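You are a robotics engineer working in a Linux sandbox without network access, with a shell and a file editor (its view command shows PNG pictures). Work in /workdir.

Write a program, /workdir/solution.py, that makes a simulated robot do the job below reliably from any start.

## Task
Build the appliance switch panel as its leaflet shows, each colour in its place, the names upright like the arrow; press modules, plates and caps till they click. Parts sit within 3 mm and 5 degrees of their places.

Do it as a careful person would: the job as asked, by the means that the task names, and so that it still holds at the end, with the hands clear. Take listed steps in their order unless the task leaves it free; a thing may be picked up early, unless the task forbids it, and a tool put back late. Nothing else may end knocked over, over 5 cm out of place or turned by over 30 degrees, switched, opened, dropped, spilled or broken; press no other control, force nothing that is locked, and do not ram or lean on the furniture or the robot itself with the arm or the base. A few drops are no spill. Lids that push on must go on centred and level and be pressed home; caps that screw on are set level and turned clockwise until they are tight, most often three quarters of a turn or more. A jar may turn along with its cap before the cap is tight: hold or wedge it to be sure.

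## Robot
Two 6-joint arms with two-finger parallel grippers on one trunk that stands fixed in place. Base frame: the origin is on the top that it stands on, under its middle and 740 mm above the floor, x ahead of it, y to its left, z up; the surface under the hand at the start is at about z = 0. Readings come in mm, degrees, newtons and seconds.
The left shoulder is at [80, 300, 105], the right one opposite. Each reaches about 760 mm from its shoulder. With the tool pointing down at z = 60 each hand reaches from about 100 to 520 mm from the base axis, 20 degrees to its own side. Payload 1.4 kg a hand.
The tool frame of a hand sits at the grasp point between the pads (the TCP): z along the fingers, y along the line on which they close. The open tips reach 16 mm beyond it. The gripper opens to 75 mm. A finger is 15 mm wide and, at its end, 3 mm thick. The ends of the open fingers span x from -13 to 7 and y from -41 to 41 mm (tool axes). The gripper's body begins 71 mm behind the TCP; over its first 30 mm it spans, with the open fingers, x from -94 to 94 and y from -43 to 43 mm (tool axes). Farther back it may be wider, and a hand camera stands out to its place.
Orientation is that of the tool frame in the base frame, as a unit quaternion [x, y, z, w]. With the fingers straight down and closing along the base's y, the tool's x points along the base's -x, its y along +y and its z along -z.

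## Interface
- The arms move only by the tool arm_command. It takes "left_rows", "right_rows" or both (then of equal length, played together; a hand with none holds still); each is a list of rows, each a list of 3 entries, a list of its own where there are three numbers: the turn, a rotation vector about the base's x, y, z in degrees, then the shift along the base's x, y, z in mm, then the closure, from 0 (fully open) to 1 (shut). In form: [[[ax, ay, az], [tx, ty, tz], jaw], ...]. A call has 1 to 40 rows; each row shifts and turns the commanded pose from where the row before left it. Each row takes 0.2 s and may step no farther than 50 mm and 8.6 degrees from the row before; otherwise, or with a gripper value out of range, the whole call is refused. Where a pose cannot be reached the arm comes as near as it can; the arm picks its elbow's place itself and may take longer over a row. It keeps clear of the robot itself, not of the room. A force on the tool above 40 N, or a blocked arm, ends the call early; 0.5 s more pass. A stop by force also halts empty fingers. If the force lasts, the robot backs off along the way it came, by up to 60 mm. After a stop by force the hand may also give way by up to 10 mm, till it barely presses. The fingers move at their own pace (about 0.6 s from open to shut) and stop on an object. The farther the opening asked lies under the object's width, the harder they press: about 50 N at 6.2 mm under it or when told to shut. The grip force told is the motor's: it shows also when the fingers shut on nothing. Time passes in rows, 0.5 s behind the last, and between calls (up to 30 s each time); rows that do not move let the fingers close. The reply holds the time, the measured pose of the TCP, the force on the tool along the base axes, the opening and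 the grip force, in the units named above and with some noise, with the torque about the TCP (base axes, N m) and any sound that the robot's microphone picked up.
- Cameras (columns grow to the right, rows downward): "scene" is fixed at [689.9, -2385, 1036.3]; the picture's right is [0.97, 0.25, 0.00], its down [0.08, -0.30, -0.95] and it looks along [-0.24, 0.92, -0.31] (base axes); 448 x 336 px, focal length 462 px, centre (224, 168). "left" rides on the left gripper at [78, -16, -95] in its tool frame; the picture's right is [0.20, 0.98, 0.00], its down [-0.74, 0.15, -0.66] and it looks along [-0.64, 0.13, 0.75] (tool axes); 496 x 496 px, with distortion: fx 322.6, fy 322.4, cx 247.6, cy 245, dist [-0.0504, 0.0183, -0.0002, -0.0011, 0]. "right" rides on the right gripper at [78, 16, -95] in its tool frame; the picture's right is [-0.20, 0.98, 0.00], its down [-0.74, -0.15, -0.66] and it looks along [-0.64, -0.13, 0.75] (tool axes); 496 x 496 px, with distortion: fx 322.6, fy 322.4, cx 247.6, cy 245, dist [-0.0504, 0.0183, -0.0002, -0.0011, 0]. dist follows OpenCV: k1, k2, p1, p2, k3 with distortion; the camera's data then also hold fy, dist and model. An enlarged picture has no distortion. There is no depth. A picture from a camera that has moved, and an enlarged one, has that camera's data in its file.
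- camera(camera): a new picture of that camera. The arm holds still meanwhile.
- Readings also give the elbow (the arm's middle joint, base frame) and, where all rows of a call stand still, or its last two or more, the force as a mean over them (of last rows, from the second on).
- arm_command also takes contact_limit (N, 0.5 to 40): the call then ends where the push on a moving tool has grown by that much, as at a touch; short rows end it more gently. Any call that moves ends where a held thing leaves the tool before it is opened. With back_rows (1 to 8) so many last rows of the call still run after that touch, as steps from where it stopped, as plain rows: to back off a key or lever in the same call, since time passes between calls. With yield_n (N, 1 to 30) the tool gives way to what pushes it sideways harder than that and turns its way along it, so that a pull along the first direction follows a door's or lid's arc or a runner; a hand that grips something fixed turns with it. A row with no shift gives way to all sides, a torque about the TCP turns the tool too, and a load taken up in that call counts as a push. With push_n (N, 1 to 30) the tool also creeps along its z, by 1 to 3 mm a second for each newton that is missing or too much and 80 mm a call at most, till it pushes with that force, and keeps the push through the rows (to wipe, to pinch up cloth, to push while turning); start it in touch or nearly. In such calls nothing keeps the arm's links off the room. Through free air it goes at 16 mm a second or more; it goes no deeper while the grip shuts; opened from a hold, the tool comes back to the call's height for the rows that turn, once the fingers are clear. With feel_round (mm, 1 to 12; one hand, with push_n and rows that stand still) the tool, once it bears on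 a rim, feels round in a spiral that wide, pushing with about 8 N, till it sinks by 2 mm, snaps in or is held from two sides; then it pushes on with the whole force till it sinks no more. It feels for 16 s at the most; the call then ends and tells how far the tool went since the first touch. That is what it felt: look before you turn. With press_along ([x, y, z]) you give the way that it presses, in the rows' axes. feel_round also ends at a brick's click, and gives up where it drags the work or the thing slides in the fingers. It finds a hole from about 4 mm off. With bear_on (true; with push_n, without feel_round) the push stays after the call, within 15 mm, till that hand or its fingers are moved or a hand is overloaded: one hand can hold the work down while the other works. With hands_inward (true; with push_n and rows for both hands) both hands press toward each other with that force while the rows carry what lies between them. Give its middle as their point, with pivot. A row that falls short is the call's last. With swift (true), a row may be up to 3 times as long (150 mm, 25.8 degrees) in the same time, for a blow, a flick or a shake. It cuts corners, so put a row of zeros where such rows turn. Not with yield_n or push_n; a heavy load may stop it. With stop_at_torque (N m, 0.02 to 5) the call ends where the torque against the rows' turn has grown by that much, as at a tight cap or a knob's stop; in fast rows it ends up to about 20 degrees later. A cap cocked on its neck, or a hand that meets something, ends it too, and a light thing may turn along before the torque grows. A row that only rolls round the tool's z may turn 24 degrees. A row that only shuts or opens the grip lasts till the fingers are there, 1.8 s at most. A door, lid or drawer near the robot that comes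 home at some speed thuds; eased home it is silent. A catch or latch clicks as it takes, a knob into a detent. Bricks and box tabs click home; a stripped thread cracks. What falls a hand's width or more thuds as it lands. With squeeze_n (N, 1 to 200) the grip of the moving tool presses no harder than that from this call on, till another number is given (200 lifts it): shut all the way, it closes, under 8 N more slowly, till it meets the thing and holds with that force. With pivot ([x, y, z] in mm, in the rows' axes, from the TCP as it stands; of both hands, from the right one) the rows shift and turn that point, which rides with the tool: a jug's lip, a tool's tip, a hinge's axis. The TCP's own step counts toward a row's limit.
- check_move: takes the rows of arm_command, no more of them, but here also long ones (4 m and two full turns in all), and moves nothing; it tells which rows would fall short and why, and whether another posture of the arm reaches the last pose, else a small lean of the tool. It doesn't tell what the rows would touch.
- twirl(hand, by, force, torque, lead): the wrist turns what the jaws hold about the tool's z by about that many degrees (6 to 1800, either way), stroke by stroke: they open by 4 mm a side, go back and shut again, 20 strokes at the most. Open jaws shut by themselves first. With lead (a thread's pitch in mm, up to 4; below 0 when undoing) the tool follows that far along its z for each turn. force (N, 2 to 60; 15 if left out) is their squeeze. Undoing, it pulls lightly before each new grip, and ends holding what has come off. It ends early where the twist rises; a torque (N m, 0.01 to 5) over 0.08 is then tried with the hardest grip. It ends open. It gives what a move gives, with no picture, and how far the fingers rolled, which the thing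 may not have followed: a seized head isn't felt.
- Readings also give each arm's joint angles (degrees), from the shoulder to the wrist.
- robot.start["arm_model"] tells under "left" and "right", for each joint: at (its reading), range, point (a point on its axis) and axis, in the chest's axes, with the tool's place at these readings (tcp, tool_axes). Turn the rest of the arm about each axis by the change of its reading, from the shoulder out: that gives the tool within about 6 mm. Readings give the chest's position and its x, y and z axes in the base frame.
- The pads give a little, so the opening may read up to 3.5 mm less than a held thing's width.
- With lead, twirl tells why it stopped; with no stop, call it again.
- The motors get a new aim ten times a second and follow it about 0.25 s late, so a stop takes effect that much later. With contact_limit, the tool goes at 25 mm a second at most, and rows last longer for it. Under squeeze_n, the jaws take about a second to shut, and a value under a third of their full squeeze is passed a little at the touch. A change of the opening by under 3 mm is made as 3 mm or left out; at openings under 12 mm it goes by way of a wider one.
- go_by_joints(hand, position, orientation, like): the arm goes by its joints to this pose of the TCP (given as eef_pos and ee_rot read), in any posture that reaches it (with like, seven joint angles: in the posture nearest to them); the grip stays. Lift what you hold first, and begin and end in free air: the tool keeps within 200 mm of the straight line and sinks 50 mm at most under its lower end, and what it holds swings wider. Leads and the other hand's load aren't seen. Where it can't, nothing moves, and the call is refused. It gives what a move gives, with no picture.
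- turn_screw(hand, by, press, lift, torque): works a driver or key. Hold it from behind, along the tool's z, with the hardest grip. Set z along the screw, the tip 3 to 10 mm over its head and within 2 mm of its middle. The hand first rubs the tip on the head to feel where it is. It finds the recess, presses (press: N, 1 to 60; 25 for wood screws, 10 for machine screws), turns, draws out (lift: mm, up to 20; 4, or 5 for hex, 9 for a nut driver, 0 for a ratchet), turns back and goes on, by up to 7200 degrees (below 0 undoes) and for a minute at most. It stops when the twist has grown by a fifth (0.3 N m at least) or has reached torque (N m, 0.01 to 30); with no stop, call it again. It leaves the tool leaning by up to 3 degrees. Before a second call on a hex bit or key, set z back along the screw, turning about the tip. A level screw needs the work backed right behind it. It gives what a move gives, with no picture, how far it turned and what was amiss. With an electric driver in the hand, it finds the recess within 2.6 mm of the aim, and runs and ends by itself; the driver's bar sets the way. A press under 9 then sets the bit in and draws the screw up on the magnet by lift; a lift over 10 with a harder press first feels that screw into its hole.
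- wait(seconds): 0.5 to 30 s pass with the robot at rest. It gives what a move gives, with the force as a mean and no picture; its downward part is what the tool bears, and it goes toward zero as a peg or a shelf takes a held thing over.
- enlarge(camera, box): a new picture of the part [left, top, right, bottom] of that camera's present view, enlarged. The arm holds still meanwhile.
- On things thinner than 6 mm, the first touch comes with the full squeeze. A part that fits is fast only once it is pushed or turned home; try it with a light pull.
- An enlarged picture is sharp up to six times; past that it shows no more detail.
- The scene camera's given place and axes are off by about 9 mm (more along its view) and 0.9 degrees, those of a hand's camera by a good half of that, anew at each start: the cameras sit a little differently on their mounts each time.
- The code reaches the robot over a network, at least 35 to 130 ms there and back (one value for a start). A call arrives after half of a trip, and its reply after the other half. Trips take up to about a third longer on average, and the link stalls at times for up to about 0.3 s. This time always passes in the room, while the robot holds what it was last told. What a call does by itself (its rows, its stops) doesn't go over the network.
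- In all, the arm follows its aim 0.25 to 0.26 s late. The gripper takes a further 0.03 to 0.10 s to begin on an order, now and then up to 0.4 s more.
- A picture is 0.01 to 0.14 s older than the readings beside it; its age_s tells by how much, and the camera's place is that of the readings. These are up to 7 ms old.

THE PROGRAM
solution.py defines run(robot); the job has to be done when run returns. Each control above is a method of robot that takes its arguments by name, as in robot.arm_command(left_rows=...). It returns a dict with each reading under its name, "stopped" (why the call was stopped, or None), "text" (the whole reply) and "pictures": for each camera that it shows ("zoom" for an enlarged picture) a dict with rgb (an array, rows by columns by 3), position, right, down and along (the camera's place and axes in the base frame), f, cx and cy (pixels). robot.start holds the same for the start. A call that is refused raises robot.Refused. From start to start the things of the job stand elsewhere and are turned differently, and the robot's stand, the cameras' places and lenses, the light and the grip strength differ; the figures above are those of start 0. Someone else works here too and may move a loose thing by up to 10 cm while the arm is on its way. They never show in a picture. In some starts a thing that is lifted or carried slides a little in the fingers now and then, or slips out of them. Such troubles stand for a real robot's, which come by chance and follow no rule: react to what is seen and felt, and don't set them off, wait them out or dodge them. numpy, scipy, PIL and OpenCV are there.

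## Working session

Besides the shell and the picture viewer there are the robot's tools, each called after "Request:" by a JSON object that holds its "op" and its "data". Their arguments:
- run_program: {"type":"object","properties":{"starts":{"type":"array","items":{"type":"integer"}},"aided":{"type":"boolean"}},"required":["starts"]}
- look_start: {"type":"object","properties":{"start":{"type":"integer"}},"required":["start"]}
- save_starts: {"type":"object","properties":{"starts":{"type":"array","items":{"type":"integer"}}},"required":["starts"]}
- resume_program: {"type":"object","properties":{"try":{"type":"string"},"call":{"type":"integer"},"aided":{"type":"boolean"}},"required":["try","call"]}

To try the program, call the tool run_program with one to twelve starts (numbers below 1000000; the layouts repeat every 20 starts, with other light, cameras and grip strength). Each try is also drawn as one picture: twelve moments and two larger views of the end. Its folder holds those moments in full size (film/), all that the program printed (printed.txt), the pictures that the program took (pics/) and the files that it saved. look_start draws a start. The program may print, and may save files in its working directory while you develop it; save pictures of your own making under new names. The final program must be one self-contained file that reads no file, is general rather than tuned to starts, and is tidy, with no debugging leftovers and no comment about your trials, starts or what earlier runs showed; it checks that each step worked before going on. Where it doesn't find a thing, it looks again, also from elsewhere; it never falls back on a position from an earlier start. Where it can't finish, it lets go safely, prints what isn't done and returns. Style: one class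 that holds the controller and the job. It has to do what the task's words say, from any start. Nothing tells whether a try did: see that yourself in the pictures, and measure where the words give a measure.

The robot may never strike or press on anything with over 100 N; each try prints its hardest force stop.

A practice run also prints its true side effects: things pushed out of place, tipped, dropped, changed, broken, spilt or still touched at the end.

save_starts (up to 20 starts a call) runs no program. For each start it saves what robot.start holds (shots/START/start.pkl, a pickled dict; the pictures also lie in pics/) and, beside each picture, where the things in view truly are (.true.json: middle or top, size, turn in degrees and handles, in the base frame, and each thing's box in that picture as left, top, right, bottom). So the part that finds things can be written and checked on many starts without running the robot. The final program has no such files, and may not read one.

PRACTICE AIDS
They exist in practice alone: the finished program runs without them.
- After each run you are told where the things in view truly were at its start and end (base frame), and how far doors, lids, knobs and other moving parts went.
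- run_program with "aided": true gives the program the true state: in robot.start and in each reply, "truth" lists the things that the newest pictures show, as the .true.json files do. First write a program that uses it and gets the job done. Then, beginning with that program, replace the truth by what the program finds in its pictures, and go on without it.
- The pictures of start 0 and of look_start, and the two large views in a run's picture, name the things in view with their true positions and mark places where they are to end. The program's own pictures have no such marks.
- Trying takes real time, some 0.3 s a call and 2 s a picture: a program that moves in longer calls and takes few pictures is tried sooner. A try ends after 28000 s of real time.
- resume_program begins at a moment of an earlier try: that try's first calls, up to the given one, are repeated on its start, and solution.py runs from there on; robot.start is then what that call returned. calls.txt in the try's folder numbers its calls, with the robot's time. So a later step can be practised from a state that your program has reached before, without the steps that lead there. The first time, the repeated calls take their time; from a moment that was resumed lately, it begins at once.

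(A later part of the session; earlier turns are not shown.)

```bash
cd /workdir && cat dev/p2_arm.py
```

```text
class PanelBuilder:
    """The right arm's controller and the job."""

    def __init__(self, robot):
        self.robot = robot
        self.reply = robot.start
        self.clicked = False

        model = robot.start["arm_model"]["right"]
        self.joint_numbers = [k for k, axis in enumerate(model["axis"]) if np.any(axis)]
        chest = pose(squared(np.array(robot.start["chest axes"]).T), robot.start["chest position"])
        axes = np.array(model["axis"], float)[self.joint_numbers] @ chest[:3, :3].T
        self.joint_axes = axes / np.linalg.norm(axes, axis=1, keepdims=True)
        self.joint_points = carry(chest, np.array(model["point"])[self.joint_numbers])
        self.joint_zero = np.array(model["at"], float)[self.joint_numbers]
        self.joint_range = np.array(model["range"], float)[self.joint_numbers]
        self.tool_zero = chest @ pose(squared(np.array(model["tool_axes"]).T), model["tcp"])

        self.joints = self.read_joints()        # as read
        self.bias = np.zeros(6)                 # true angles less the read ones, over all postures
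        self.offsets = np.zeros(6)              # the same in the last picture
        self.sightings = []                     # postures, and the tool's pose as seen in them
        self.aim = self.forward(self.joints)    # the commanded pose, base frame
        self.lag = np.tile(FRICTION, (2, 1))    # the friction as learnt, each way
        self.jaw = 0.0

        self.kit = np.eye(4)                    # the kit in the base frame
        self.view = make_view(robot.start["pictures"]["right"])
        self.mount = inverse(self.read_tool()) @ self.view.read     # the camera in the tool's frame
        self.things = []
        self.held, self.grip = None, None       # the part in the hand, and its pose in the tool's frame

    # ------------------------------------------------------------------ kinematics

    def read_tool(self):
        return pose(Rotation.from_quat(self.reply["right_ee_rot"]).as_matrix(), self.reply["right_eef_pos"])

    def read_joints(self):
        """The joint angles, made finer than they are told by the tool's pose."""
        angles = np.array(self.reply["right_joint angles"], float)[self.joint_numbers]
        tool, rates = self.forward(angles), self.jacobian(angles)
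        weights = np.r_[[10.0] * 3, [14.0] * 3]
        system = np.vstack([rates * weights[:, None], 14 * np.eye(6)])
        wanted = np.r_[gap(tool, self.read_tool()) * weights, np.zeros(6)]
        return angles + np.linalg.lstsq(system, wanted, rcond=None)[0]

    def links(self, angles):
        """The motion of each link from the model's posture, from the shoulder out."""
        turns = Rotation.from_rotvec(self.joint_axes * (angles - self.joint_zero)[:, None], degrees=True).as_matrix()
        steps = [pose(turn, point - turn @ point) for turn, point in zip(turns, self.joint_points)]
        return list(itertools.accumulate(steps, np.matmul))

    def forward(self, angles):
        return self.links(angles)[-1] @ self.tool_zero

    def jacobian(self, angles, point=None):
        """The shift of a point on the tool (the TCP by default) and the turn for a degree of each joint."""
        links = self.links(angles)
        point = (links[-1] @ self.tool_zero)[:3, 3] if point is None else point
        axes = np.array([link[:3, :3] @ axis for link, axis in zip(links, self.joint_axes)])
        places = np.array([carry(link, place) for link, place in zip(links, self.joint_points)])
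        return np.c_[np.radians(np.cross(axes, point - places)), axes].T

    def solve(self, goal, angles):
        """The joint angles near the given ones for a tool pose in the base frame, or None."""
        angles = np.array(angles, float)
        for _ in range(40):
            error = gap(self.forward(angles), goal)
            if np.abs(error).max() < 0.005:
                return angles
            rates = self.jacobian(angles)
            step = np.linalg.solve(rates.T @ rates + 1e-4 * np.eye(6), rates.T @ error)
            angles += step / max(1.0, np.abs(step).max() / 20)
            angles[2] = max(angles[2], 15.0)
        return None

    def posture(self, tool, margin=1.5):
        """The readings at which the tool truly has this pose, or None if the arm can't take it."""
        goal = self.kit @ tool
        bearing = np.degrees(np.arctan2(*(goal[:2, 3] - self.joint_points[0, :2])[::-1]))
        roll = (bearing - heading(goal)) % 360 - 180
        angles = self.solve(goal, (bearing, 20, 85, 65, 90, roll))
        if angles is None:
            return None
        angles -= self.offsets
        inside = (angles > self.joint_range[:, 0] + margin) & (angles < self.joint_range[:, 1] - margin)
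        return angles if inside.all() and angles[2] > 20 + 2.5 * margin else None

    def easy_posture(self, tool):
        """Like posture, but the tool leans outward as far as it must to get to its place."""
        outward = inverse(self.kit)[:3, :3] @ np.r_[(self.kit @ tool)[:2, 3] - self.joint_points[0, :2], 0]
        hinge = np.cross(outward, (0, 0, 1)) / np.linalg.norm(outward)
        for tilt in range(0, 61, 2):
            angles = self.posture(moved(tool, np.r_[0, 0, 0, hinge * tilt]), 3)
            if angles is not None:
                return angles
        raise RuntimeError("a place is out of the arm's reach")

    def learn(self, tool):
        """Takes in the tool's pose as seen. Each new posture refines the kit's place and the joints' bias."""
        if all(np.linalg.norm((angles - self.joints) * POSTURE_SCALE) > 8 for angles, _ in self.sightings):
            self.sightings.append((self.joints, tool))
            weights, priors = np.array([1, 1, 1, 3, 3, 3.0]), np.r_[0.7, 0.7, 0.7, 0.3, 0.3, 0.3, 0, 0, 0.05, 1, 1, 0]
            for _ in range(3):
                rates, errors = [np.diag(priors)], [-priors * np.r_[self.bias, to_twist(
                    self.kit @ spin("z", -heading(self.kit)))]]
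                for angles, seen in self.sightings:
                    kit_rates = np.eye(6)
                    kit_rates[:3, 3:] = np.radians(np.cross(np.eye(3), self.kit[:3, :3] @ seen[:3, 3])).T
                    rates.append(np.c_[self.jacobian(angles + self.bias), -kit_rates] * weights[:, None])
                    errors.append(gap(self.forward(angles + self.bias), self.kit @ seen) * weights)
                step = np.linalg.lstsq(np.vstack(rates), np.concatenate(errors), rcond=None)[0]
                self.bias, self.kit = self.bias + step[:6], moved(self.kit, step[6:])
        angles = self.solve(self.kit @ tool, self.joints + self.bias)
        self.offsets = self.bias if angles is None else angles - self.joints

    def tool_at(self, angles):
        return inverse(self.kit) @ self.forward(angles + self.offsets)

    def rates_at(self, point):
        """The shift of a point that rides with the tool, and the turn, for a degree of each joint."""
        rates = self.jacobian(self.joints + self.offsets, carry(self.kit, point))
        return np.kron(np.eye(2), self.kit[:3, :3].T) @ rates

    @property
    def tool(self):
        return self.tool_at(self.joints)

    @property
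    def opening(self):
        return self.reply["right_gripper_width"]

    # ------------------------------------------------------------------ motion

    def take_reply(self, reply):
        self.reply = reply
        self.joints = self.read_joints()
        self.clicked |= any(line.startswith("heard") and ("snap" in line or "click" in line)
                            for line in reply["text"].splitlines())

    def play(self, postures, **options):
        """Commands one posture a row, putting in more rows where a step would be too long."""
        rows = []
        for angles in postures:
            goal = self.forward(angles)
            step = gap(self.aim, goal)
            count = int(max(np.linalg.norm(step[:3]) / 45, np.linalg.norm(step[3:]) / 8)) + 1
            rows += [[(step[3:] / count).tolist(), (step[:3] / count).tolist(), self.jaw]] * count
            self.aim = goal
        for first in range(0, len(rows), 40):
            self.take_reply(self.robot.arm_command(right_rows=rows[first:first + 40], **options))
            if self.reply["stopped"] or "out of reach" in self.reply["text"]:
                self.regain_aim()
                return False
        return True

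    def regain_aim(self):
        """Sets the command to where the arm has got to, after a call that fell short."""
        self.aim = self.forward(self.joints)
        if not self.reply["stopped"]:
            try:
                self.take_reply(self.robot.go_by_joints(
                    hand="right", position=self.aim[:3, 3].tolist(), like=list(self.reply["right_joint angles"]),
                    orientation=Rotation.from_matrix(self.aim[:3, :3]).as_quat().tolist()))
            except self.robot.Refused:
                pass

    def lead(self, step):
        """What the command has to add to a step of the joints to overcome their friction."""
        return np.where(step > 0, self.lag[0], -self.lag[1]) * (step != 0)

    def follow(self, postures, pace=25.0):
        """Goes through the postures at so many mm a row, with the joints' friction made up for."""
        path = [self.joints]
        for goal in postures:
            start, step = path[-1], gap(self.forward(path[-1]), self.forward(goal))
            count = int(max(np.linalg.norm(step[:3]) / pace, np.abs(goal - start).max() / 7)) + 1
            path += [start + (goal - start) * k / count for k in range(1, count + 1)]
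        aims = []
        for before, angles in zip(path, path[1:]):
            step = angles - before
            aims.append(angles + 0.7 * self.lead(step) * np.minimum(np.abs(step) / 0.15, 1))
        return self.play(aims + [aims[-1], path[-1]])

    def straight(self, tool, pace=12.0):
        """Moves the tool along a straight line to a pose."""
        start = self.tool
        step = gap(start, tool)
        count = int(np.linalg.norm(step[:3]) / 12) + 1
        stops = [moved(start, step * k / count) for k in range(1, count + 1)]
        postures = [self.posture(stop) for stop in stops]
        return self.follow([self.easy_posture(stop) if angles is None else angles
                            for stop, angles in zip(stops, postures)], pace)

    def raised(self, tool):
        """The tool's pose, lifted until the fingers and what they hold pass over everything on the board."""
        tops = [carry(thing.pose, thing.shape.corners)[:, 2].max() for thing in self.things if thing is not self.held]
        low = carry(tool, carry(self.grip, self.held.shape.corners) if self.held else [(0, 0, FINGER_TIP)])
        return shift(z=max(0.0, max(tops, default=0.0) + 24 - low[:, 2].min())) @ tool

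    def travel(self, tool):
        """Rises clear of everything and swings across to a pose, or to above it if it lies lower."""
        start, end = self.raised(self.tool), self.raised(tool)
        if start[2, 3] > self.tool[2, 3] + 3:
            self.straight(start, 25.0)
        self.offsets, self.lag = self.bias, (self.lag + FRICTION) / 2
        first, last, across = self.joints, self.easy_posture(end), []
        for share in np.linspace(0, 1, int(np.abs(last - first).max() / 6) + 2)[1:-1]:
            between = self.tool_at(first + share * (last - first))
            between[2, 3] = (1 - share) * start[2, 3] + share * end[2, 3]
            across.append(self.easy_posture(self.raised(between)))
        return self.follow(across + [last], 30.0)

    def lowered(self, point, drop):
        """The posture in which the shoulder alone has lowered a point that rides with the tool."""
        return self.joints - np.eye(6)[1] * drop / self.rates_at(point)[2, 1]

    def sink(self, point, drop):
        """Lowers a point by the shoulder alone: the other joints stick, so that it keeps its line."""
        step = self.lowered(point, drop) - self.joints
        count, lead = int(abs(step[1]) / 0.3) + 1, 0.85 * FRICTION * np.sign(step)
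        self.play([self.joints + step * k / count + lead for k in range(1, count + 1)] + [self.joints + step + lead])

    def push(self, point, force):
        """Presses straight down at a point, by commanding each joint past its place by its share of the force."""
        return self.play([self.joints - force * np.degrees(self.rates_at(point)[2]) / STIFFNESS] * 4)

    def can_reach(self, angles):
        """Whether the arm keeps clear of the robot's own body in a posture."""
        step = gap(self.aim, self.forward(angles))
        reply = self.robot.check_move(right_rows=[[step[3:].tolist(), step[:3].tolist(), self.jaw]])
        return "robot's body" not in reply["text"]

    def nudge(self, point, error, tolerance):
        """Lessens the error of a point on the tool with a short pulse of a few joints.

        A joint sticks and then slips by a scattered amount, so only the joints move whose gain
        outweighs their scatter. The pulses' strength is learnt from how far they went.
        """
        rates = self.rates_at(point) / tolerance[:, None]
        wanted, best, step = error / tolerance, np.inf, np.zeros(6)
        for moving in itertools.product((False, True), repeat=6):
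            used = rates[:, moving]
            sizes = (used ** 2).sum(0)
            part = np.linalg.solve(used.T @ used + np.diag(0.005 * sizes + 1e-6), used.T @ wanted)
            scatter = np.minimum(0.05 + 0.35 * np.abs(part), 0.16)
            cost = ((wanted - used @ part) ** 2).sum() + 0.6 * (sizes * scatter ** 2).sum()
            if any(moving) and cost < best:
                best, step = cost, np.zeros(6)
                step[list(moving)] = part
        before = self.joints
        self.play([before + step + self.lead(step)] * 2 + [before + step] * 2)
        short = np.abs(step) - (self.joints - before) * np.sign(step)
        for k in np.nonzero(step)[0]:
            stuck = short[k] > 0.8 * abs(step[k])
            change = max(0.12, 0.5 * short[k]) if stuck else 0.5 * short[k]
            way = int(step[k] < 0)
            self.lag[way, k] = np.clip(self.lag[way, k] + np.clip(change, -0.25, 0.25), 0.1, 2 * FRICTION[k])

    def set_opening(self, opening, **options):
        self.jaw = float(np.clip(1 - opening / FULL_OPENING, 0, 1))
        self.play([self.joints] * (6 if options else 3), **options)
```

```bash
cd /workdir && cat dev/p3_see.py dev/p4_job.py
```

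```text
    # ------------------------------------------------------------------ seeing

    def add_thing(self, kind, place, colour=None):
        thing = SimpleNamespace(kind=kind, shape=SHAPES[kind], pose=place, colour=colour, placed=False)
        self.things.append(thing)
        return thing

    def visible_edges(self, view, things, far=430.0):
        """The edge points of things that nothing hides in a view, and their directions."""
        eye, tool = view.camera[:3, 3], view.camera @ inverse(self.mount)
        parts = []
        for thing in things:
            sharp, drawn, ways = edge_points(thing.shape, carry(inverse(thing.pose), eye))
            parts.append(np.c_[carry(thing.pose, sharp), carry(thing.pose, drawn), ways @ thing.pose[:3, :3].T])
        edges = np.vstack(parts)
        seen = carry(inverse(view.camera), edges[:, :3])
        pixels = project(view, seen)
        edges = edges[(seen[:, 2] > 30) & (seen[:, 2] < far) & (pixels > 5).all(1) & (pixels < view.size - 6).all(1)]
        hiders = [(gripper_shape(self.opening), tool)] + [(thing.shape, thing.pose) for thing in self.things]
        for shape, place in hiders:
            back = inverse(place)
            edges = edges[~hidden_by(shape, carry(back, eye), carry(back, edges[:, :3]))]
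        return edges[:, 3:6], edges[:, 6:]

    def calibrate_mount(self, view):
        """Finds the camera's true place on the hand from the fingers in a picture."""
        _, points, ways = edge_points(gripper_shape(self.opening), self.mount[:3, 3])
        told = inverse(self.mount)
        fits = [fit_from_afar(view, points, ways, shift(z=depth) @ told, (7, 7, 7, 0.4, 0.4, 0.4), 40, 2)
                for depth in (-14, -7, 0, 7, 14)]
        fitted, share = max(fits, key=lambda found: found[1])
        if share > 0.6:
            self.mount = inverse(fitted)
        return share > 0.6

    def take_view(self):
        self.view = make_view(self.robot.camera(camera="right")["pictures"]["right"])
        self.view.camera = self.tool @ self.mount
        if self.held:
            self.held.pose = self.tool @ self.grip
        return self.view

    def fit_camera(self, view, things, reach, spread):
        """The camera's pose from the things in a view, and the share of their edges that agrees."""
        pivot = view.camera @ inverse(self.mount)
        points, ways = self.visible_edges(view, things)
        fitted, share = fit_from_afar(view, carry(inverse(pivot), points), ways @ pivot[:3, :3],
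                                      inverse(self.mount), spread, reach)
        return pivot @ inverse(fitted), share if len(points) > 60 else 0.0

    def look(self, without=None, settled=False):
        """Takes a picture and learns from it where the hand truly is."""
        view = self.take_view()
        things = [thing for thing in self.things if thing is not self.held and thing is not without]
        searches = ((4, (1, 1, 1, 0.4, 0.4, 0.4)), (16, (3, 3, 3, 1, 1, 1)), (44, (8, 8, 8, 3, 3, 3)))
        for reach, spread in searches[0 if settled else 1:]:
            camera, view.share = self.fit_camera(view, things, reach, spread)
            if view.share > 0.55:
                break
        if view.share < 0.45:
            return False
        view.camera = camera
        self.learn(camera @ inverse(self.mount))
        if self.held:
            self.held.pose = self.tool @ self.grip
        return True

    def fit_thing(self, thing, spread, reach=0, view=None):
        """A thing's pose in a view, near where it is believed to be, and the share of edges that agrees."""
        view = view or self.view
        points, ways = self.visible_edges(view, [thing])
        points, ways = carry(inverse(thing.pose), points), ways @ thing.pose[:3, :3]
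        expected = inverse(view.camera) @ thing.pose
        if reach:
            fitted, share = fit_from_afar(view, points, ways, expected, spread, reach)
        else:
            fitted, share = fit_edges(view, points, ways, expected, expected, spread, (4, 3, 2, 2))
        return view.camera @ fitted, share


    def refit(self, thing, reach=0):
        """Brings the place of a thing that stands on something up to date. Tells whether it was seen."""
        place, share = self.fit_thing(thing, (3, 3, 0.02, 0.02, 0.02, 3), reach)
        if share > 0.55:
            thing.pose = place
        return share > 0.55

    def refit_held(self, anew=False):
        """Checks the held part's pose in the fingers, where it may have slid or swung. Tells whether it was seen."""
        thing, tool, loose = self.held, self.tool, (2, 2, 2, 3, 3, 3)
        place, share = self.fit_thing(thing, loose)
        if share < self.grip_share - 0.08:
            tips = tool @ shift(z=FINGER_TIP - 2)
            for swing in range(-48, 49, 8):
                thing.pose = tips @ spin("y", swing) @ inverse(tips) @ tool @ self.grip
                place, share = max((place, share), self.fit_thing(thing, (5, 1, 5, 3, 6, 3), 24),
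                                   key=lambda found: found[1])
            thing.pose = place
            place, share = self.fit_thing(thing, loose)
        change = gap(tool @ self.grip, place)
        self.note("held", change, share, self.grip_share, self.opening)
        if share > 0.5 and (anew or np.linalg.norm(change[:3]) > 1.0 or np.linalg.norm(change[3:]) > 2.5):
            self.grip, self.grip_share = inverse(tool) @ place, share
        thing.pose = tool @ self.grip
        return share > 0.5

    def bearing(self, point):
        """The heading from the shoulder to a point."""
        away = np.subtract(point[:2], carry(inverse(self.kit), self.joint_points[0])[:2])
        return np.degrees(np.arctan2(away[1], away[0]))

    def lookout(self, target, distance, turn=0.0):
        """The tool's pose from which a point lies in the clear part of the picture."""
        aim = self.mount[:3, 3] + distance * np.array([-0.36, -0.07, 0.93])
        for pitch in range(0, 50, 2):
            tool = shift(*target) @ pointing_down(self.bearing(target), pitch) @ spin("z", -turn) @ shift(*-aim)
            if self.posture(tool, 3) is not None:
                break
        return tool

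    # ------------------------------------------------------------------ planning

    def room(self, tool, opening, without):
        """How near the hand comes to the table or to anything but the given thing."""
        points = carry(tool, hand_points(opening))
        return min([points[:, 2].min()] + [distance_to(thing.shape, carry(inverse(thing.pose), points))
                                           for thing in self.things if thing is not without])

    def spare(self, tool, width, without):
        """How much wider than a part the fingers can open round it, or 0 if they don't fit at all."""
        for spare, margin in ((16, 3.0), (12, 2.5), (8, 1.5), (4, 0.2)):
            if self.room(tool, width + spare, without) > margin:
                return spare
        return 0

    def choose_grasp(self, thing, goal):
        """The best way to hold a part so that it can be both taken and put in its place, or None."""
        kind, options = KINDS[thing.kind], []
        for (yaw, width, low), pitch in itertools.product(kind.holds, range(-10, 36, 5)):
            tips = low + FINGER_HALF * abs(np.sin(np.radians(pitch)))
            grasp = shift(z=tips) @ pointing_down(yaw, pitch) @ shift(z=-FINGER_TIP)
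            taking = self.posture(thing.pose @ grasp, 4)
            if taking is None or self.posture(shift(z=12) @ thing.pose @ grasp, 2) is None:
                continue
            for turn in kind.turns:
                place = goal @ spin("z", turn)
                turned = abs(heading(inverse(thing.pose) @ place))
                putting = self.posture(shift(z=kind.rim + 6) @ place @ grasp, 4) if turned < 20 else None
                if putting is not None:
                    cost = abs(pitch - 2) + 0.08 * (abs(taking[5]) + abs(putting[5])) - 0.5 * width + 0.3 * turned
                    options.append((cost, len(options), grasp, width, place, taking))
        for _, _, grasp, width, place, taking in sorted(options):
            spare = self.spare(thing.pose @ grasp, width, thing)
            if spare and self.room(shift(z=1.5) @ place @ grasp, width + 3, thing) > 0.2 and self.can_reach(taking + (0, 0, 2, 2, 0, 0)):
                return SimpleNamespace(grasp=grasp, width=width, spare=spare, place=place)
        return None

    # ------------------------------------------------------------------ handling

    def align(self, measure, tolerance, tries, good_enough=1.6):
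        """Nudges the arm until a pose that rides with the tool meets its goal.

        measure takes a picture and gives both poses, or None if it can't tell.
        """
        tolerance = np.array(tolerance, float)
        for attempt in range(tries + 1):
            poses = measure(attempt > 0)
            if poses is None:
                return False
            error = gap(*poses)
            self.trace(attempt, error)
            if np.abs(error / tolerance).max() < 1 + (good_enough - 1) * attempt / tries:
                return True
            if attempt < tries:
                self.nudge(poses[0][:3, 3], error, tolerance)
        return False

    def take(self, thing, plan):
        """Closes the fingers on a part and lifts it. Tells whether it came along."""
        tips = shift(z=FINGER_TIP)
        over = carry(thing.pose, thing.shape.corners)[:, 2].max() + 12 - (thing.pose @ plan.grasp @ tips)[2, 3]

        def measure(settled, rise):
            if not (self.look(thing, settled) and self.refit(thing, 0 if settled else 14)):
                return None
            goal = shift(z=rise) @ thing.pose @ plan.grasp
            return self.tool @ tips, (self.tool_at(self.easy_posture(goal)) if rise else goal) @ tips

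        self.jaw = 1 - min(plan.width + plan.spare, FULL_OPENING) / FULL_OPENING
        self.travel(thing.pose @ plan.grasp)
        if measure(False, over) is None:
            return False
        self.straight(shift(z=over) @ thing.pose @ plan.grasp, 20.0)
        side = min(2.0, plan.spare / 6)
        if not self.align(lambda settled: measure(settled, over), (side, side, 4, 2.5, 2.5, 2), 12):
            return False
        self.straight(shift(z=1.5) @ thing.pose @ plan.grasp, 8.0)
        if not self.align(lambda settled: measure(settled, 0), (1.2, 1.2, 0.8, 2, 2, 2), 16, 2.0):
            return False
        self.overlay("pregrasp")
        self.set_opening(0, squeeze_n=KINDS[thing.kind].squeeze)
        self.look(thing)
        place, self.grip_share = self.fit_thing(thing, (2, 2, 0.15, 1, 1, 2), 10)
        self.note("closed", self.opening, self.reply["right_grasp_force"], gap(thing.pose, place), self.grip_share)
        if not -3.5 < self.opening - plan.width < 1.5 or self.grip_share < 0.5:
            self.set_opening(plan.width + plan.spare)
            return False
        thing.pose, self.held, self.grip = place, thing, inverse(self.tool) @ place
        self.overlay("closed")
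        self.straight(shift(z=16) @ self.tool, 4.0)
        self.look()
        return self.refit_held()

    def enter(self, place):
        """Brings the held part over its place and lowers it past the rim. Tells whether it went in."""
        thing, kind = self.held, KINDS[self.held.kind]
        at_rim = shift(z=kind.rim) @ place

        def measure(settled):
            if not self.look(settled=settled):
                return None
            landed = self.tool_at(self.lowered(thing.pose[:3, 3], thing.pose[2, 3] - at_rim[2, 3])) @ self.grip
            landed[2, 3] = thing.pose[2, 3]
            return landed, shift(z=4) @ at_rim

        self.straight(shift(z=6) @ at_rim @ inverse(self.grip), 10.0)
        self.look()
        self.refit_held()
        self.align(measure, (1.5, 1.5, 1.5, 0.8, 0.8, max(0.8, kind.fit[5])), 6)
        if not self.align(measure, kind.fit, 30, 2.0):
            return False
        self.refit_held()
        self.overlay("hover")
        self.sink(thing.pose[:3, 3], thing.pose[2, 3] - at_rim[2, 3] + 6)
        self.state("sunk")
        self.overlay("sunk")
        return thing.pose[2, 3] < at_rim[2, 3] - 2.5

    def press_home(self, place):
        thing, kind = self.held, KINDS[self.held.kind]
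        self.clicked = False
        if thing.pose[2, 3] > place[2, 3] + (kind.catch or 0) + 2:
            self.straight(shift(z=(kind.catch or 0) - 1) @ place @ inverse(self.grip), 3.0)
            self.state("down")
        for force in range(6, 37, 4) if kind.catch else ():
            self.push(carry(self.tool, (0, 0, FINGER_TIP)), force)
            self.state(f"press {force}")
            if self.clicked:
                self.push(carry(self.tool, (0, 0, FINGER_TIP)), force)
                self.state(f"press {force}")
                break
        self.overlay("pressed")

    def let_go(self, width):
        thing = self.held
        thing.pose, self.held = self.tool @ self.grip, None
        self.play([self.joints] * 2)
        self.set_opening(width + max(3.5, min(12, self.spare(shift(z=4) @ self.tool, width, thing))))
        self.sink(self.tool[:3, 3], -8)
        self.straight(shift(z=18) @ self.tool)
```

```bash
cd /workdir && cat dev/debug.py dev/t2.py dev/off.py dev/f2.py dev/ov.py; ls runs; ls runs/015_start14 | head -50
```

```text
import time,pickle
np.set_printoptions(precision=2,suppress=True,linewidth=220)
class Spy:
    def __init__(s,r): s.r=r
    def __getattr__(s,k): return getattr(s.r,k)
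    def camera(s,**k):
        d=s.r.camera(**k)
        if 'heard' in d['text']: print('   !! camera',d['text'])
        return d
class Dev(PanelBuilder):
    nv=0;nc=0;goal=None
    def take_reply(self,reply):
        super().take_reply(reply);self.nc+=1
        x=[l for l in reply['text'].split('\n') if not l.startswith(('left_','right_','chest','clock','right joints allow','stops so far','stopped in'))]
        if x or reply['stopped']: print('   !!',self.nc,reply['clock'],reply['stopped'],x)
    def take_view(self):
        self.nc+=1;self.nv+=1
        return super().take_view()
    @classmethod
    def restore(cls,robot,path):
        b=cls.__new__(cls);b.__dict__.update(pickle.load(open('/workdir/runs/'+path,'rb')));b.robot=Spy(robot);b.reply=robot.start
        for t in b.things: t.shape=SHAPES[t.kind]
        return b
    def __init__(self,robot): super().__init__(Spy(robot))
    def note(self,*a): print('  ',self.nc,*[round(x,2) if isinstance(x,float) else x for x in a])
    def trace(self, attempt, error):
        self.last=(attempt,error,round(self.view.share,2))
        if self.verbose: print("     al",*self.last)
    verbose=False
    def align(self,*a,**k):
        r=super().align(*a,**k);print('      align',r,*getattr(self,'last',()));return r
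    def state(self,tag):
        self.look();t=self.held;r=self.reply
        if t is None: self.note(tag,'tip',(self.tool@shift(z=16))[:3,3],'F',r.get('right_mean force'));return
        place,share=self.fit_thing(t,(2,2,2,2,2,2),6)
        self.note(tag,'off goal',gap(self.goal,t.pose),'fit',gap(self.goal,place),share,'F',r.get('right_mean force'),self.opening)
    def overlay(self,name,view=None,k=2):
        v=view or self.view;im=cv2.resize(v.rgb[...,::-1],None,fx=k,fy=k,interpolation=cv2.INTER_CUBIC)
        for things,c in (([t for t in self.things if t is not self.held],(0,255,0)),([self.held] if self.held else [],(255,0,255))):
            if things:
                P,_=self.visible_edges(v,things)
                for x,y in ((project(v,carry(inverse(v.camera),P))+.5)*k).astype(int): im[y-1:y+1,x]=c
        cv2.imwrite(f'o{self.nc:04d}_{name}.jpg',im[::-1,::-1],[1,92])
    def nominal(self):
        self.kit=shift(357,-279,0)@spin('z',-45)
        a=self.add_thing;a('board',np.eye(4));a('panel',np.eye(4))
        for y in (4,90): a('frame',shift(-285,y,20));a('plate',shift(285,y,20))
        for k in range(4):
            a('holder',shift(-160-60*k,-85,12));a('switch',shift(160+60*k,-85,12),('yellow','blue','red','green')[k])
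            a('cap',shift(163.4,-22+43*k,12));a('fuse',shift(*RACK_HOLES[k],15.2),('black','red','red','black')[k])
    def dump(self,name):
        pickle.dump({k:v for k,v in self.__dict__.items() if k not in('robot','reply','view')},open(f'state_{self.nc:04d}_{name}.pkl','wb'))
def run(robot):
    if 'arm_model' in robot.start:
        b=Dev(robot);b.nominal()
        print(b.calibrate_mount(b.view))
        for P in ((0,0,30),(250,0,20),(-250,-20,20)):
            b.travel(b.lookout(P,280));print(b.look(),b.view.share);b.overlay('look')
    else: b=Dev.restore(robot,RESUME)
    jobs=[('frame',None,0,y,66) for y in (40,-40)]+[('switch',c,WINDOWS[k],40,51) for k,c in list(enumerate(('red','yellow','green','blue')))[::-1]]
    jobs+=[('holder',None,x,-40,51) for x in WINDOWS[::-1]]+[('plate',None,0,y,73) for y in (40,-40)]+[('fuse','black',42,-40,72),('cap',None,42,-40,89)]
    for kind,c,x,y,z in jobs[sum(t.placed for t in b.things):]:
        print(kind.upper(),c,b.nc)
        t=[t for t in b.things if t.kind==kind and t.colour==c and not t.placed][0];b.goal=shift(x,y,z)
        for k in range(3):
            t0=time.time();plan=b.choose_grasp(t,b.goal);print('  plan',to_twist(inverse(pointing_down(0,0))@plan.grasp),plan.width,plan.spare,time.time()-t0)
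            if b.take(t,plan): break
            assert not b.held
            b.overlay('lost');b.travel(b.lookout(t.pose[:3,3],260));b.look(t);found=[]
            for place,_ in scan(b.view,t.shape,[shift(z=t.pose[2,3])@spin('z',a) for a in range(-90,90,5)],t.pose[:2,3],120,8):
                if all(np.linalg.norm(place[:3,3]-o.pose[:3,3])>12 for o in b.things if o is not t):
                    t.pose=place;found.append(b.fit_thing(t,(3,3,.02,.02,.02,5),4))
            b.note('search',[(to_twist(p).round(),round(s,2)) for p,s in found]);t.pose=max(found,key=lambda f:f[1])[0]
        b.travel(plan.place@inverse(b.grip));b.look();b.refit_held();b.overlay('arrived')
        for k in range(3):
            if b.enter(plan.place): break
        else:
            if kind not in('cap',): assert 0
        b.press_home(plan.place);b.let_go(plan.width);t.pose=plan.place;b.look(t)
        p,s=b.fit_thing(t,(2,2,2,2,2,2),10);b.note('final loose',gap(b.goal,p),s);b.note('final',b.refit(t),gap(b.goal,t.pose));t.placed=True;b.overlay('final');b.dump('placed')
import sys,pickle,glob,types
sys.path.insert(0,'/workdir')
exec(''.join(open('/workdir/dev/'+f).read() for f in ('p1_model.py','p2_arm.py','p3_see.py','p4_job.py','debug.py')))
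def builder(st):
    r=types.SimpleNamespace(start=pickle.load(open(f'/workdir/shots/{st%20}/start.pkl','rb')))
    b=Dev(r);b.nominal();return b
def view_of(d):
    v=make_view(dict(rgb=d['rgb'],f=d['focal'][0],fy=d['focal'][1],cx=d['centre'][0]+.5,cy=d['centre'][1]+.5,right=d['read'][:3,0],down=d['read'][:3,1],along=d['read'][:3,2],position=d['read'][:3,3]))
    v.camera=d['camera'];return v
from off import *
import time
for st in (21,26,32):
    b=builder(st);V=pickle.load(open(f'../runs/012_start{st}/views.pkl','rb'));nom=b.things[2:];b.things=b.things[:2]
    for d in V:
        b.joints=d['joints'];b.mount=d['mount'];pre=gap(b.tool_at(b.joints),d['camera']@inverse(b.mount));b.learn(d['camera']@inverse(b.mount));b.offsets=b.bias
        if st==26:print(pre,b.bias,to_twist(b.kit))
    for n,kind,z,c,r in ((2,'holder',12,(-250,-40),130),(2,'frame',20,(-250,0),130),(3,'frame',20,(-250,0),130),(5,'switch',12,(250,-40),130),(5,'plate',20,(250,0),130),(1,'cap',12,(200,0),130),(10,'cap',12,(200,0),130)):
        v=view_of(V[n]);b.view=v;t=time.time()
        C=scan(v,SHAPES[kind],[shift(z=z)@spin('z',a) for a in range(0,180 if kind!='cap' else 1,4 if kind in('frame','plate') else 10)],c,r,6);t=time.time()-t
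        out=[]
        for p,s in C:
            th=SimpleNamespace(shape=SHAPES[kind],pose=p);b.things.append(th)
            q,sh=b.fit_thing(th,(3,3,.3,.3,.3,5),4);b.things.pop()
            out.append(f'({q[0,3]:.0f},{q[1,3]:.0f},{heading(q):.0f}) {s:.2f} {sh:.2f}')
        print(st,n,kind,round(t,2),' | '.join(out))
import sys,glob,cv2,numpy as np
run=sorted(glob.glob(f'/workdir/runs/{sys.argv[1]}*'))[0]
fs=[sorted(glob.glob(f'{run}/o{int(n):04d}*'))[0] for n in sys.argv[2].split(',')]
cols=int(sys.argv[3]) if len(sys.argv)>3 else 3
S=int(sys.argv[4]) if len(sys.argv)>4 else 600
ims=[]
for f in fs:
    im=cv2.imread(f)
    if len(sys.argv)>5:
        a=[int(x) for x in sys.argv[5].split(',')];im=im[a[1]:a[3],a[0]:a[2]]
    im=cv2.resize(im,(S,S*im.shape[0]//im.shape[1]),interpolation=cv2.INTER_AREA);cv2.putText(im,f.split('/')[-1][1:-4],(5,20),0,.7,(0,255,255),2);ims.append(im)
while len(ims)%cols: ims.append(ims[0]*0)
cv2.imwrite('/tmp/m.png',np.vstack([np.hstack(ims[i:i+cols]) for i in range(0,len(ims),cols)]))
002_start1
003_start14
004_start14
005_start5
006_start5
007_start0
008_start2
009_start14
010_start14
011_start14
012_start21
012_start26
012_start32
013_start14
014_start14
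015_start14
calls.txt
film
film.png
o0002_look.jpg
o0004_look.jpg
o0006_look.jpg
o0016_pregrasp.jpg
o0018_closed.jpg
o0023_arrived.jpg
o0035_hover.jpg
o0037_pressed.jpg
o0037_sunk.jpg
o0042_final.jpg
o0051_pregrasp.jpg
o0053_closed.jpg
o0058_arrived.jpg
o0068_hover.jpg
o0070_pressed.jpg
o0070_sunk.jpg
o0075_final.jpg
o0086_pregrasp.jpg
o0088_closed.jpg
o0093_arrived.jpg
o0103_hover.jpg
o0105_sunk.jpg
o0119_pressed.jpg
o0124_final.jpg
o0139_pregrasp.jpg
o0141_closed.jpg
o0146_arrived.jpg
o0160_hover.jpg
o0162_sunk.jpg
o0176_pressed.jpg
o0181_final.jpg
o0196_pregrasp.jpg
o0198_closed.jpg
o0203_arrived.jpg
o0215_hover.jpg
o0217_sunk.jpg
o0231_pressed.jpg
o0236_final.jpg
o0255_pregrasp.jpg
o0257_closed.jpg
o0262_arrived.jpg
o0272_hover.jpg
o0274_sunk.jpg
o0288_pressed.jpg
o0293_final.jpg
o0310_pregrasp.jpg
o0312_closed.jpg
```

```bash
cd /workdir && tail -60 runs/015_start14/printed.txt | cut -c1-220; ls runs/015_start14 | tail -32; sed -n '610,620p' runs/015_start14/calls.txt | cut -c1-200
```

```text
   535 press 10 off goal [ 0.54 -0.12  1.35 -0.84  0.62 -0.22] fit [ 0.16  0.05  1.77 -1.13  0.28 -0.08] 0.84 F [0.23, -0.04, 8.18] 51.1
   537 press 14 off goal [ 0.47 -0.15  0.93 -0.83  0.66 -0.34] fit [ 0.19  0.    1.34 -1.09  0.   -0.2 ] 0.83 F [0.03, -0.55, 11.44] 51.1
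   539 press 18 off goal [ 0.47 -0.25  0.68 -0.81  0.63 -0.4 ] fit [ 0.2  -0.08  1.14 -1.06 -0.06 -0.25] 0.83 F [0.26, -0.73, 16.87] 51.1
   !! 540 642.4 None ['heard: snap']
   541 press 22 off goal [ 0.18 -0.08 -0.15 -0.7   0.71 -0.4 ] fit [-0.    0.09  0.26 -1.07 -0.04 -0.23] 0.82 F [-0.02, -0.48, 20.18] 51.1
   543 press 22 off goal [ 0.14 -0.09 -0.16 -0.67  0.73 -0.4 ] fit [-0.04  0.08  0.27 -1.07 -0.05 -0.22] 0.82 F [0.25, -0.61, 21.06] 51.1
   548 final loose [ 0.36  0.25  0.77 -0.15  0.24 -0.5 ] 0.86
   548 final True [ 1.12  0.25  0.   -0.   -0.   -0.54]
PLATE None 548
  plan [  9.18   0.   -19.55   0.   -35.     0.  ] 52.0 16 0.6764369010925293
      align True 1 [ 1.5   1.23 -1.91 -0.07 -0.02  0.01] 0.73
      align True 3 [ 1.19  0.97 -0.1   0.04  0.22 -0.25] 0.74
   565 closed 51.1 44.7 [-0.26 -1.64  0.13 -1.56  0.29 -0.31] 0.62
   567 held [-1.22  0.32  0.56  0.13 -0.03  0.28] 0.69 0.62 51.1
   570 held [-1.02  0.    0.05  0.52  0.19 -0.23] 0.65 0.69 51.1
   572 held [ 0.53 -0.03  0.07 -0.   -0.26  0.18] 0.65 0.65 51.1
      align True 5 [ 0.6   1.49 -0.43  0.44 -0.43 -0.06] 0.65
      align True 6 [ 0.25 -0.31 -0.18 -0.22 -0.59 -0.07] 0.64
   596 held [ 0.34  0.08  0.23  0.03 -0.25  0.15] 0.64 0.65 51.1
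   598 sunk off goal [-0.24 -0.5   2.39 -0.87  1.41  0.06] fit [ 0.17 -0.11  2.81 -0.53  0.93  0.66] 0.73 F None 51.1
   600 press 6 off goal [-0.28 -0.62  2.23 -0.89  1.41  0.03] fit [ 0.11 -0.21  2.65 -0.54  0.92  0.63] 0.73 F [1.7, 1.17, 4.51] 51.1
   602 press 10 off goal [-0.31 -0.66  1.49 -0.87  1.43  0.08] fit [ 0.07 -0.26  1.86 -0.57  0.9   0.66] 0.66 F [1.27, 1.83, 7.35] 51.1
   604 press 14 off goal [-0.43 -0.65  0.87 -0.91  1.5   0.11] fit [ 0.15 -0.25  1.34 -0.59 -0.06  0.79] 0.75 F [1.81, 0.91, 12.43] 51.1
   606 press 18 off goal [-0.36 -0.65  0.73 -0.82  1.41  0.1 ] fit [ 0.22 -0.22  1.26 -0.46 -0.19  0.8 ] 0.73 F [1.54, 1.31, 17.09] 51.1
   !! 607 714.5 None ['heard: snap']
   608 press 22 off goal [-0.28 -0.24 -0.15 -0.7   1.49  0.11] fit [ 0.32  0.13  0.35 -0.83 -0.16  0.75] 0.74 F [3.16, 1.86, 18.91] 51.1
   610 press 22 off goal [-0.32 -0.23 -0.18 -0.72  1.44  0.1 ] fit [ 0.28  0.15  0.36 -0.77 -0.2   0.74] 0.72 F [1.6, 0.59, 21.01] 51.1
   615 final loose [-0.45 -0.02  0.74 -0.39 -0.11  0.34] 0.81
   615 final True [ 0.06  0.05  0.   -0.   -0.    0.44]
FUSE black 615
  plan [ -0.  -0. -34.  -0.   0. -60.] 6.2 16 0.9556326866149902
      align True 1 [ 0.14  0.4   0.12 -0.02 -0.26  0.15] 0.83
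      align True 1 [-0.07 -0.54 -0.61  0.14 -0.28  0.08] 0.83
   628 closed 5.1 24.9 [ 0.15 -0.2  -0.   -0.   -0.   -0.  ] 0.6
   630 held [-0.7   0.4  -0.07 -0.19  0.25 -0.  ] 0.68 0.6 5.1
   633 held [-0.09  0.74 -0.02 -0.19 -1.42 -0.05] 0.55 0.6 5.1
   635 held [-0.28  0.84  0.03 -0.1  -0.89 -0.01] 0.62 0.6 5.1
      align True 2 [ 1.46  1.36  0.98 -0.09 -0.01  0.22] 0.74
      align True 1 [-0.08  0.15  1.28 -1.18 -0.75 -6.22] 0.75
   643 held [-0.42  0.73 -0.02  0.07 -0.76 -0.03] 0.64 0.6 5.1
   645 sunk off goal [ 0.04 -0.43 15.81  0.98  0.96  6.2 ] fit [-0.08  0.67 16.34  0.48  0.88  6.2 ] 0.71 F None 5.1
   647 held [-0.44  0.79 -0.   -0.14 -0.72 -0.01] 0.56 0.6 5.1
      align True 1 [-0.5  -0.21 -1.26 -0.09 -0.15 -0.14] 0.75
      align True 4 [ 0.18  0.23  0.5  -0.75 -0.52 -3.24] 0.74
   659 held [-0.42  0.82  0.08 -0.27 -0.7  -0.02] 0.61 0.6 5.1
   661 sunk off goal [-0.18 -0.37 16.07  0.59  0.68  3.23] fit [-0.23  0.85 16.67  0.07  0.66  3.23] 0.73 F None 5.1
   663 held [-0.38  0.85  0.01 -0.17 -0.87 -0.01] 0.61 0.6 5.1
      align True 2 [-1.05 -0.24 -1.12  0.11  0.16  1.38] 0.75
      align True 3 [-0.05 -0.22  0.13  0.06  0.25  2.47] 0.75
   675 held [-0.31  0.88  0.01 -0.25 -1.09 -0.03] 0.62 0.6 5.1
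   677 sunk off goal [-0.06 -0.35 16.08 -0.33 -0.05 -2.48] fit [-0.12  0.79 16.54 -0.77 -0.07 -2.48] 0.72 F None 5.1
Traceback (most recent call last):
  File "solution.py", line 1084, in run
    if kind not in('cap',): assert 0
                                   ^
AssertionError
o0548_final.jpg
o0563_pregrasp.jpg
o0565_closed.jpg
o0570_arrived.jpg
o0596_hover.jpg
o0598_sunk.jpg
o0610_pressed.jpg
o0615_final.jpg
o0626_pregrasp.jpg
o0628_closed.jpg
o0633_arrived.jpg
o0643_hover.jpg
o0645_sunk.jpg
o0659_hover.jpg
o0661_sunk.jpg
o0675_hover.jpg
o0677_sunk.jpg
pics
printed.txt
solution.py
state_0042_placed.pkl
state_0075_placed.pkl
state_0124_placed.pkl
state_0181_placed.pkl
state_0236_placed.pkl
state_0293_placed.pkl
state_0346_placed.pkl
state_0397_placed.pkl
state_0444_placed.pkl
state_0495_placed.pkl
state_0548_placed.pkl
state_0615_placed.pkl
610 699.1 s camera
611 700.7 s arm_command
612 700.8 s camera
613 702.4 s arm_command
614 702.5 s camera
615 705.3 s arm_command
616 705.4 s camera
617 707.3 s arm_command
618 707.4 s camera
619 709.1 s arm_command
620 709.1 s camera
```

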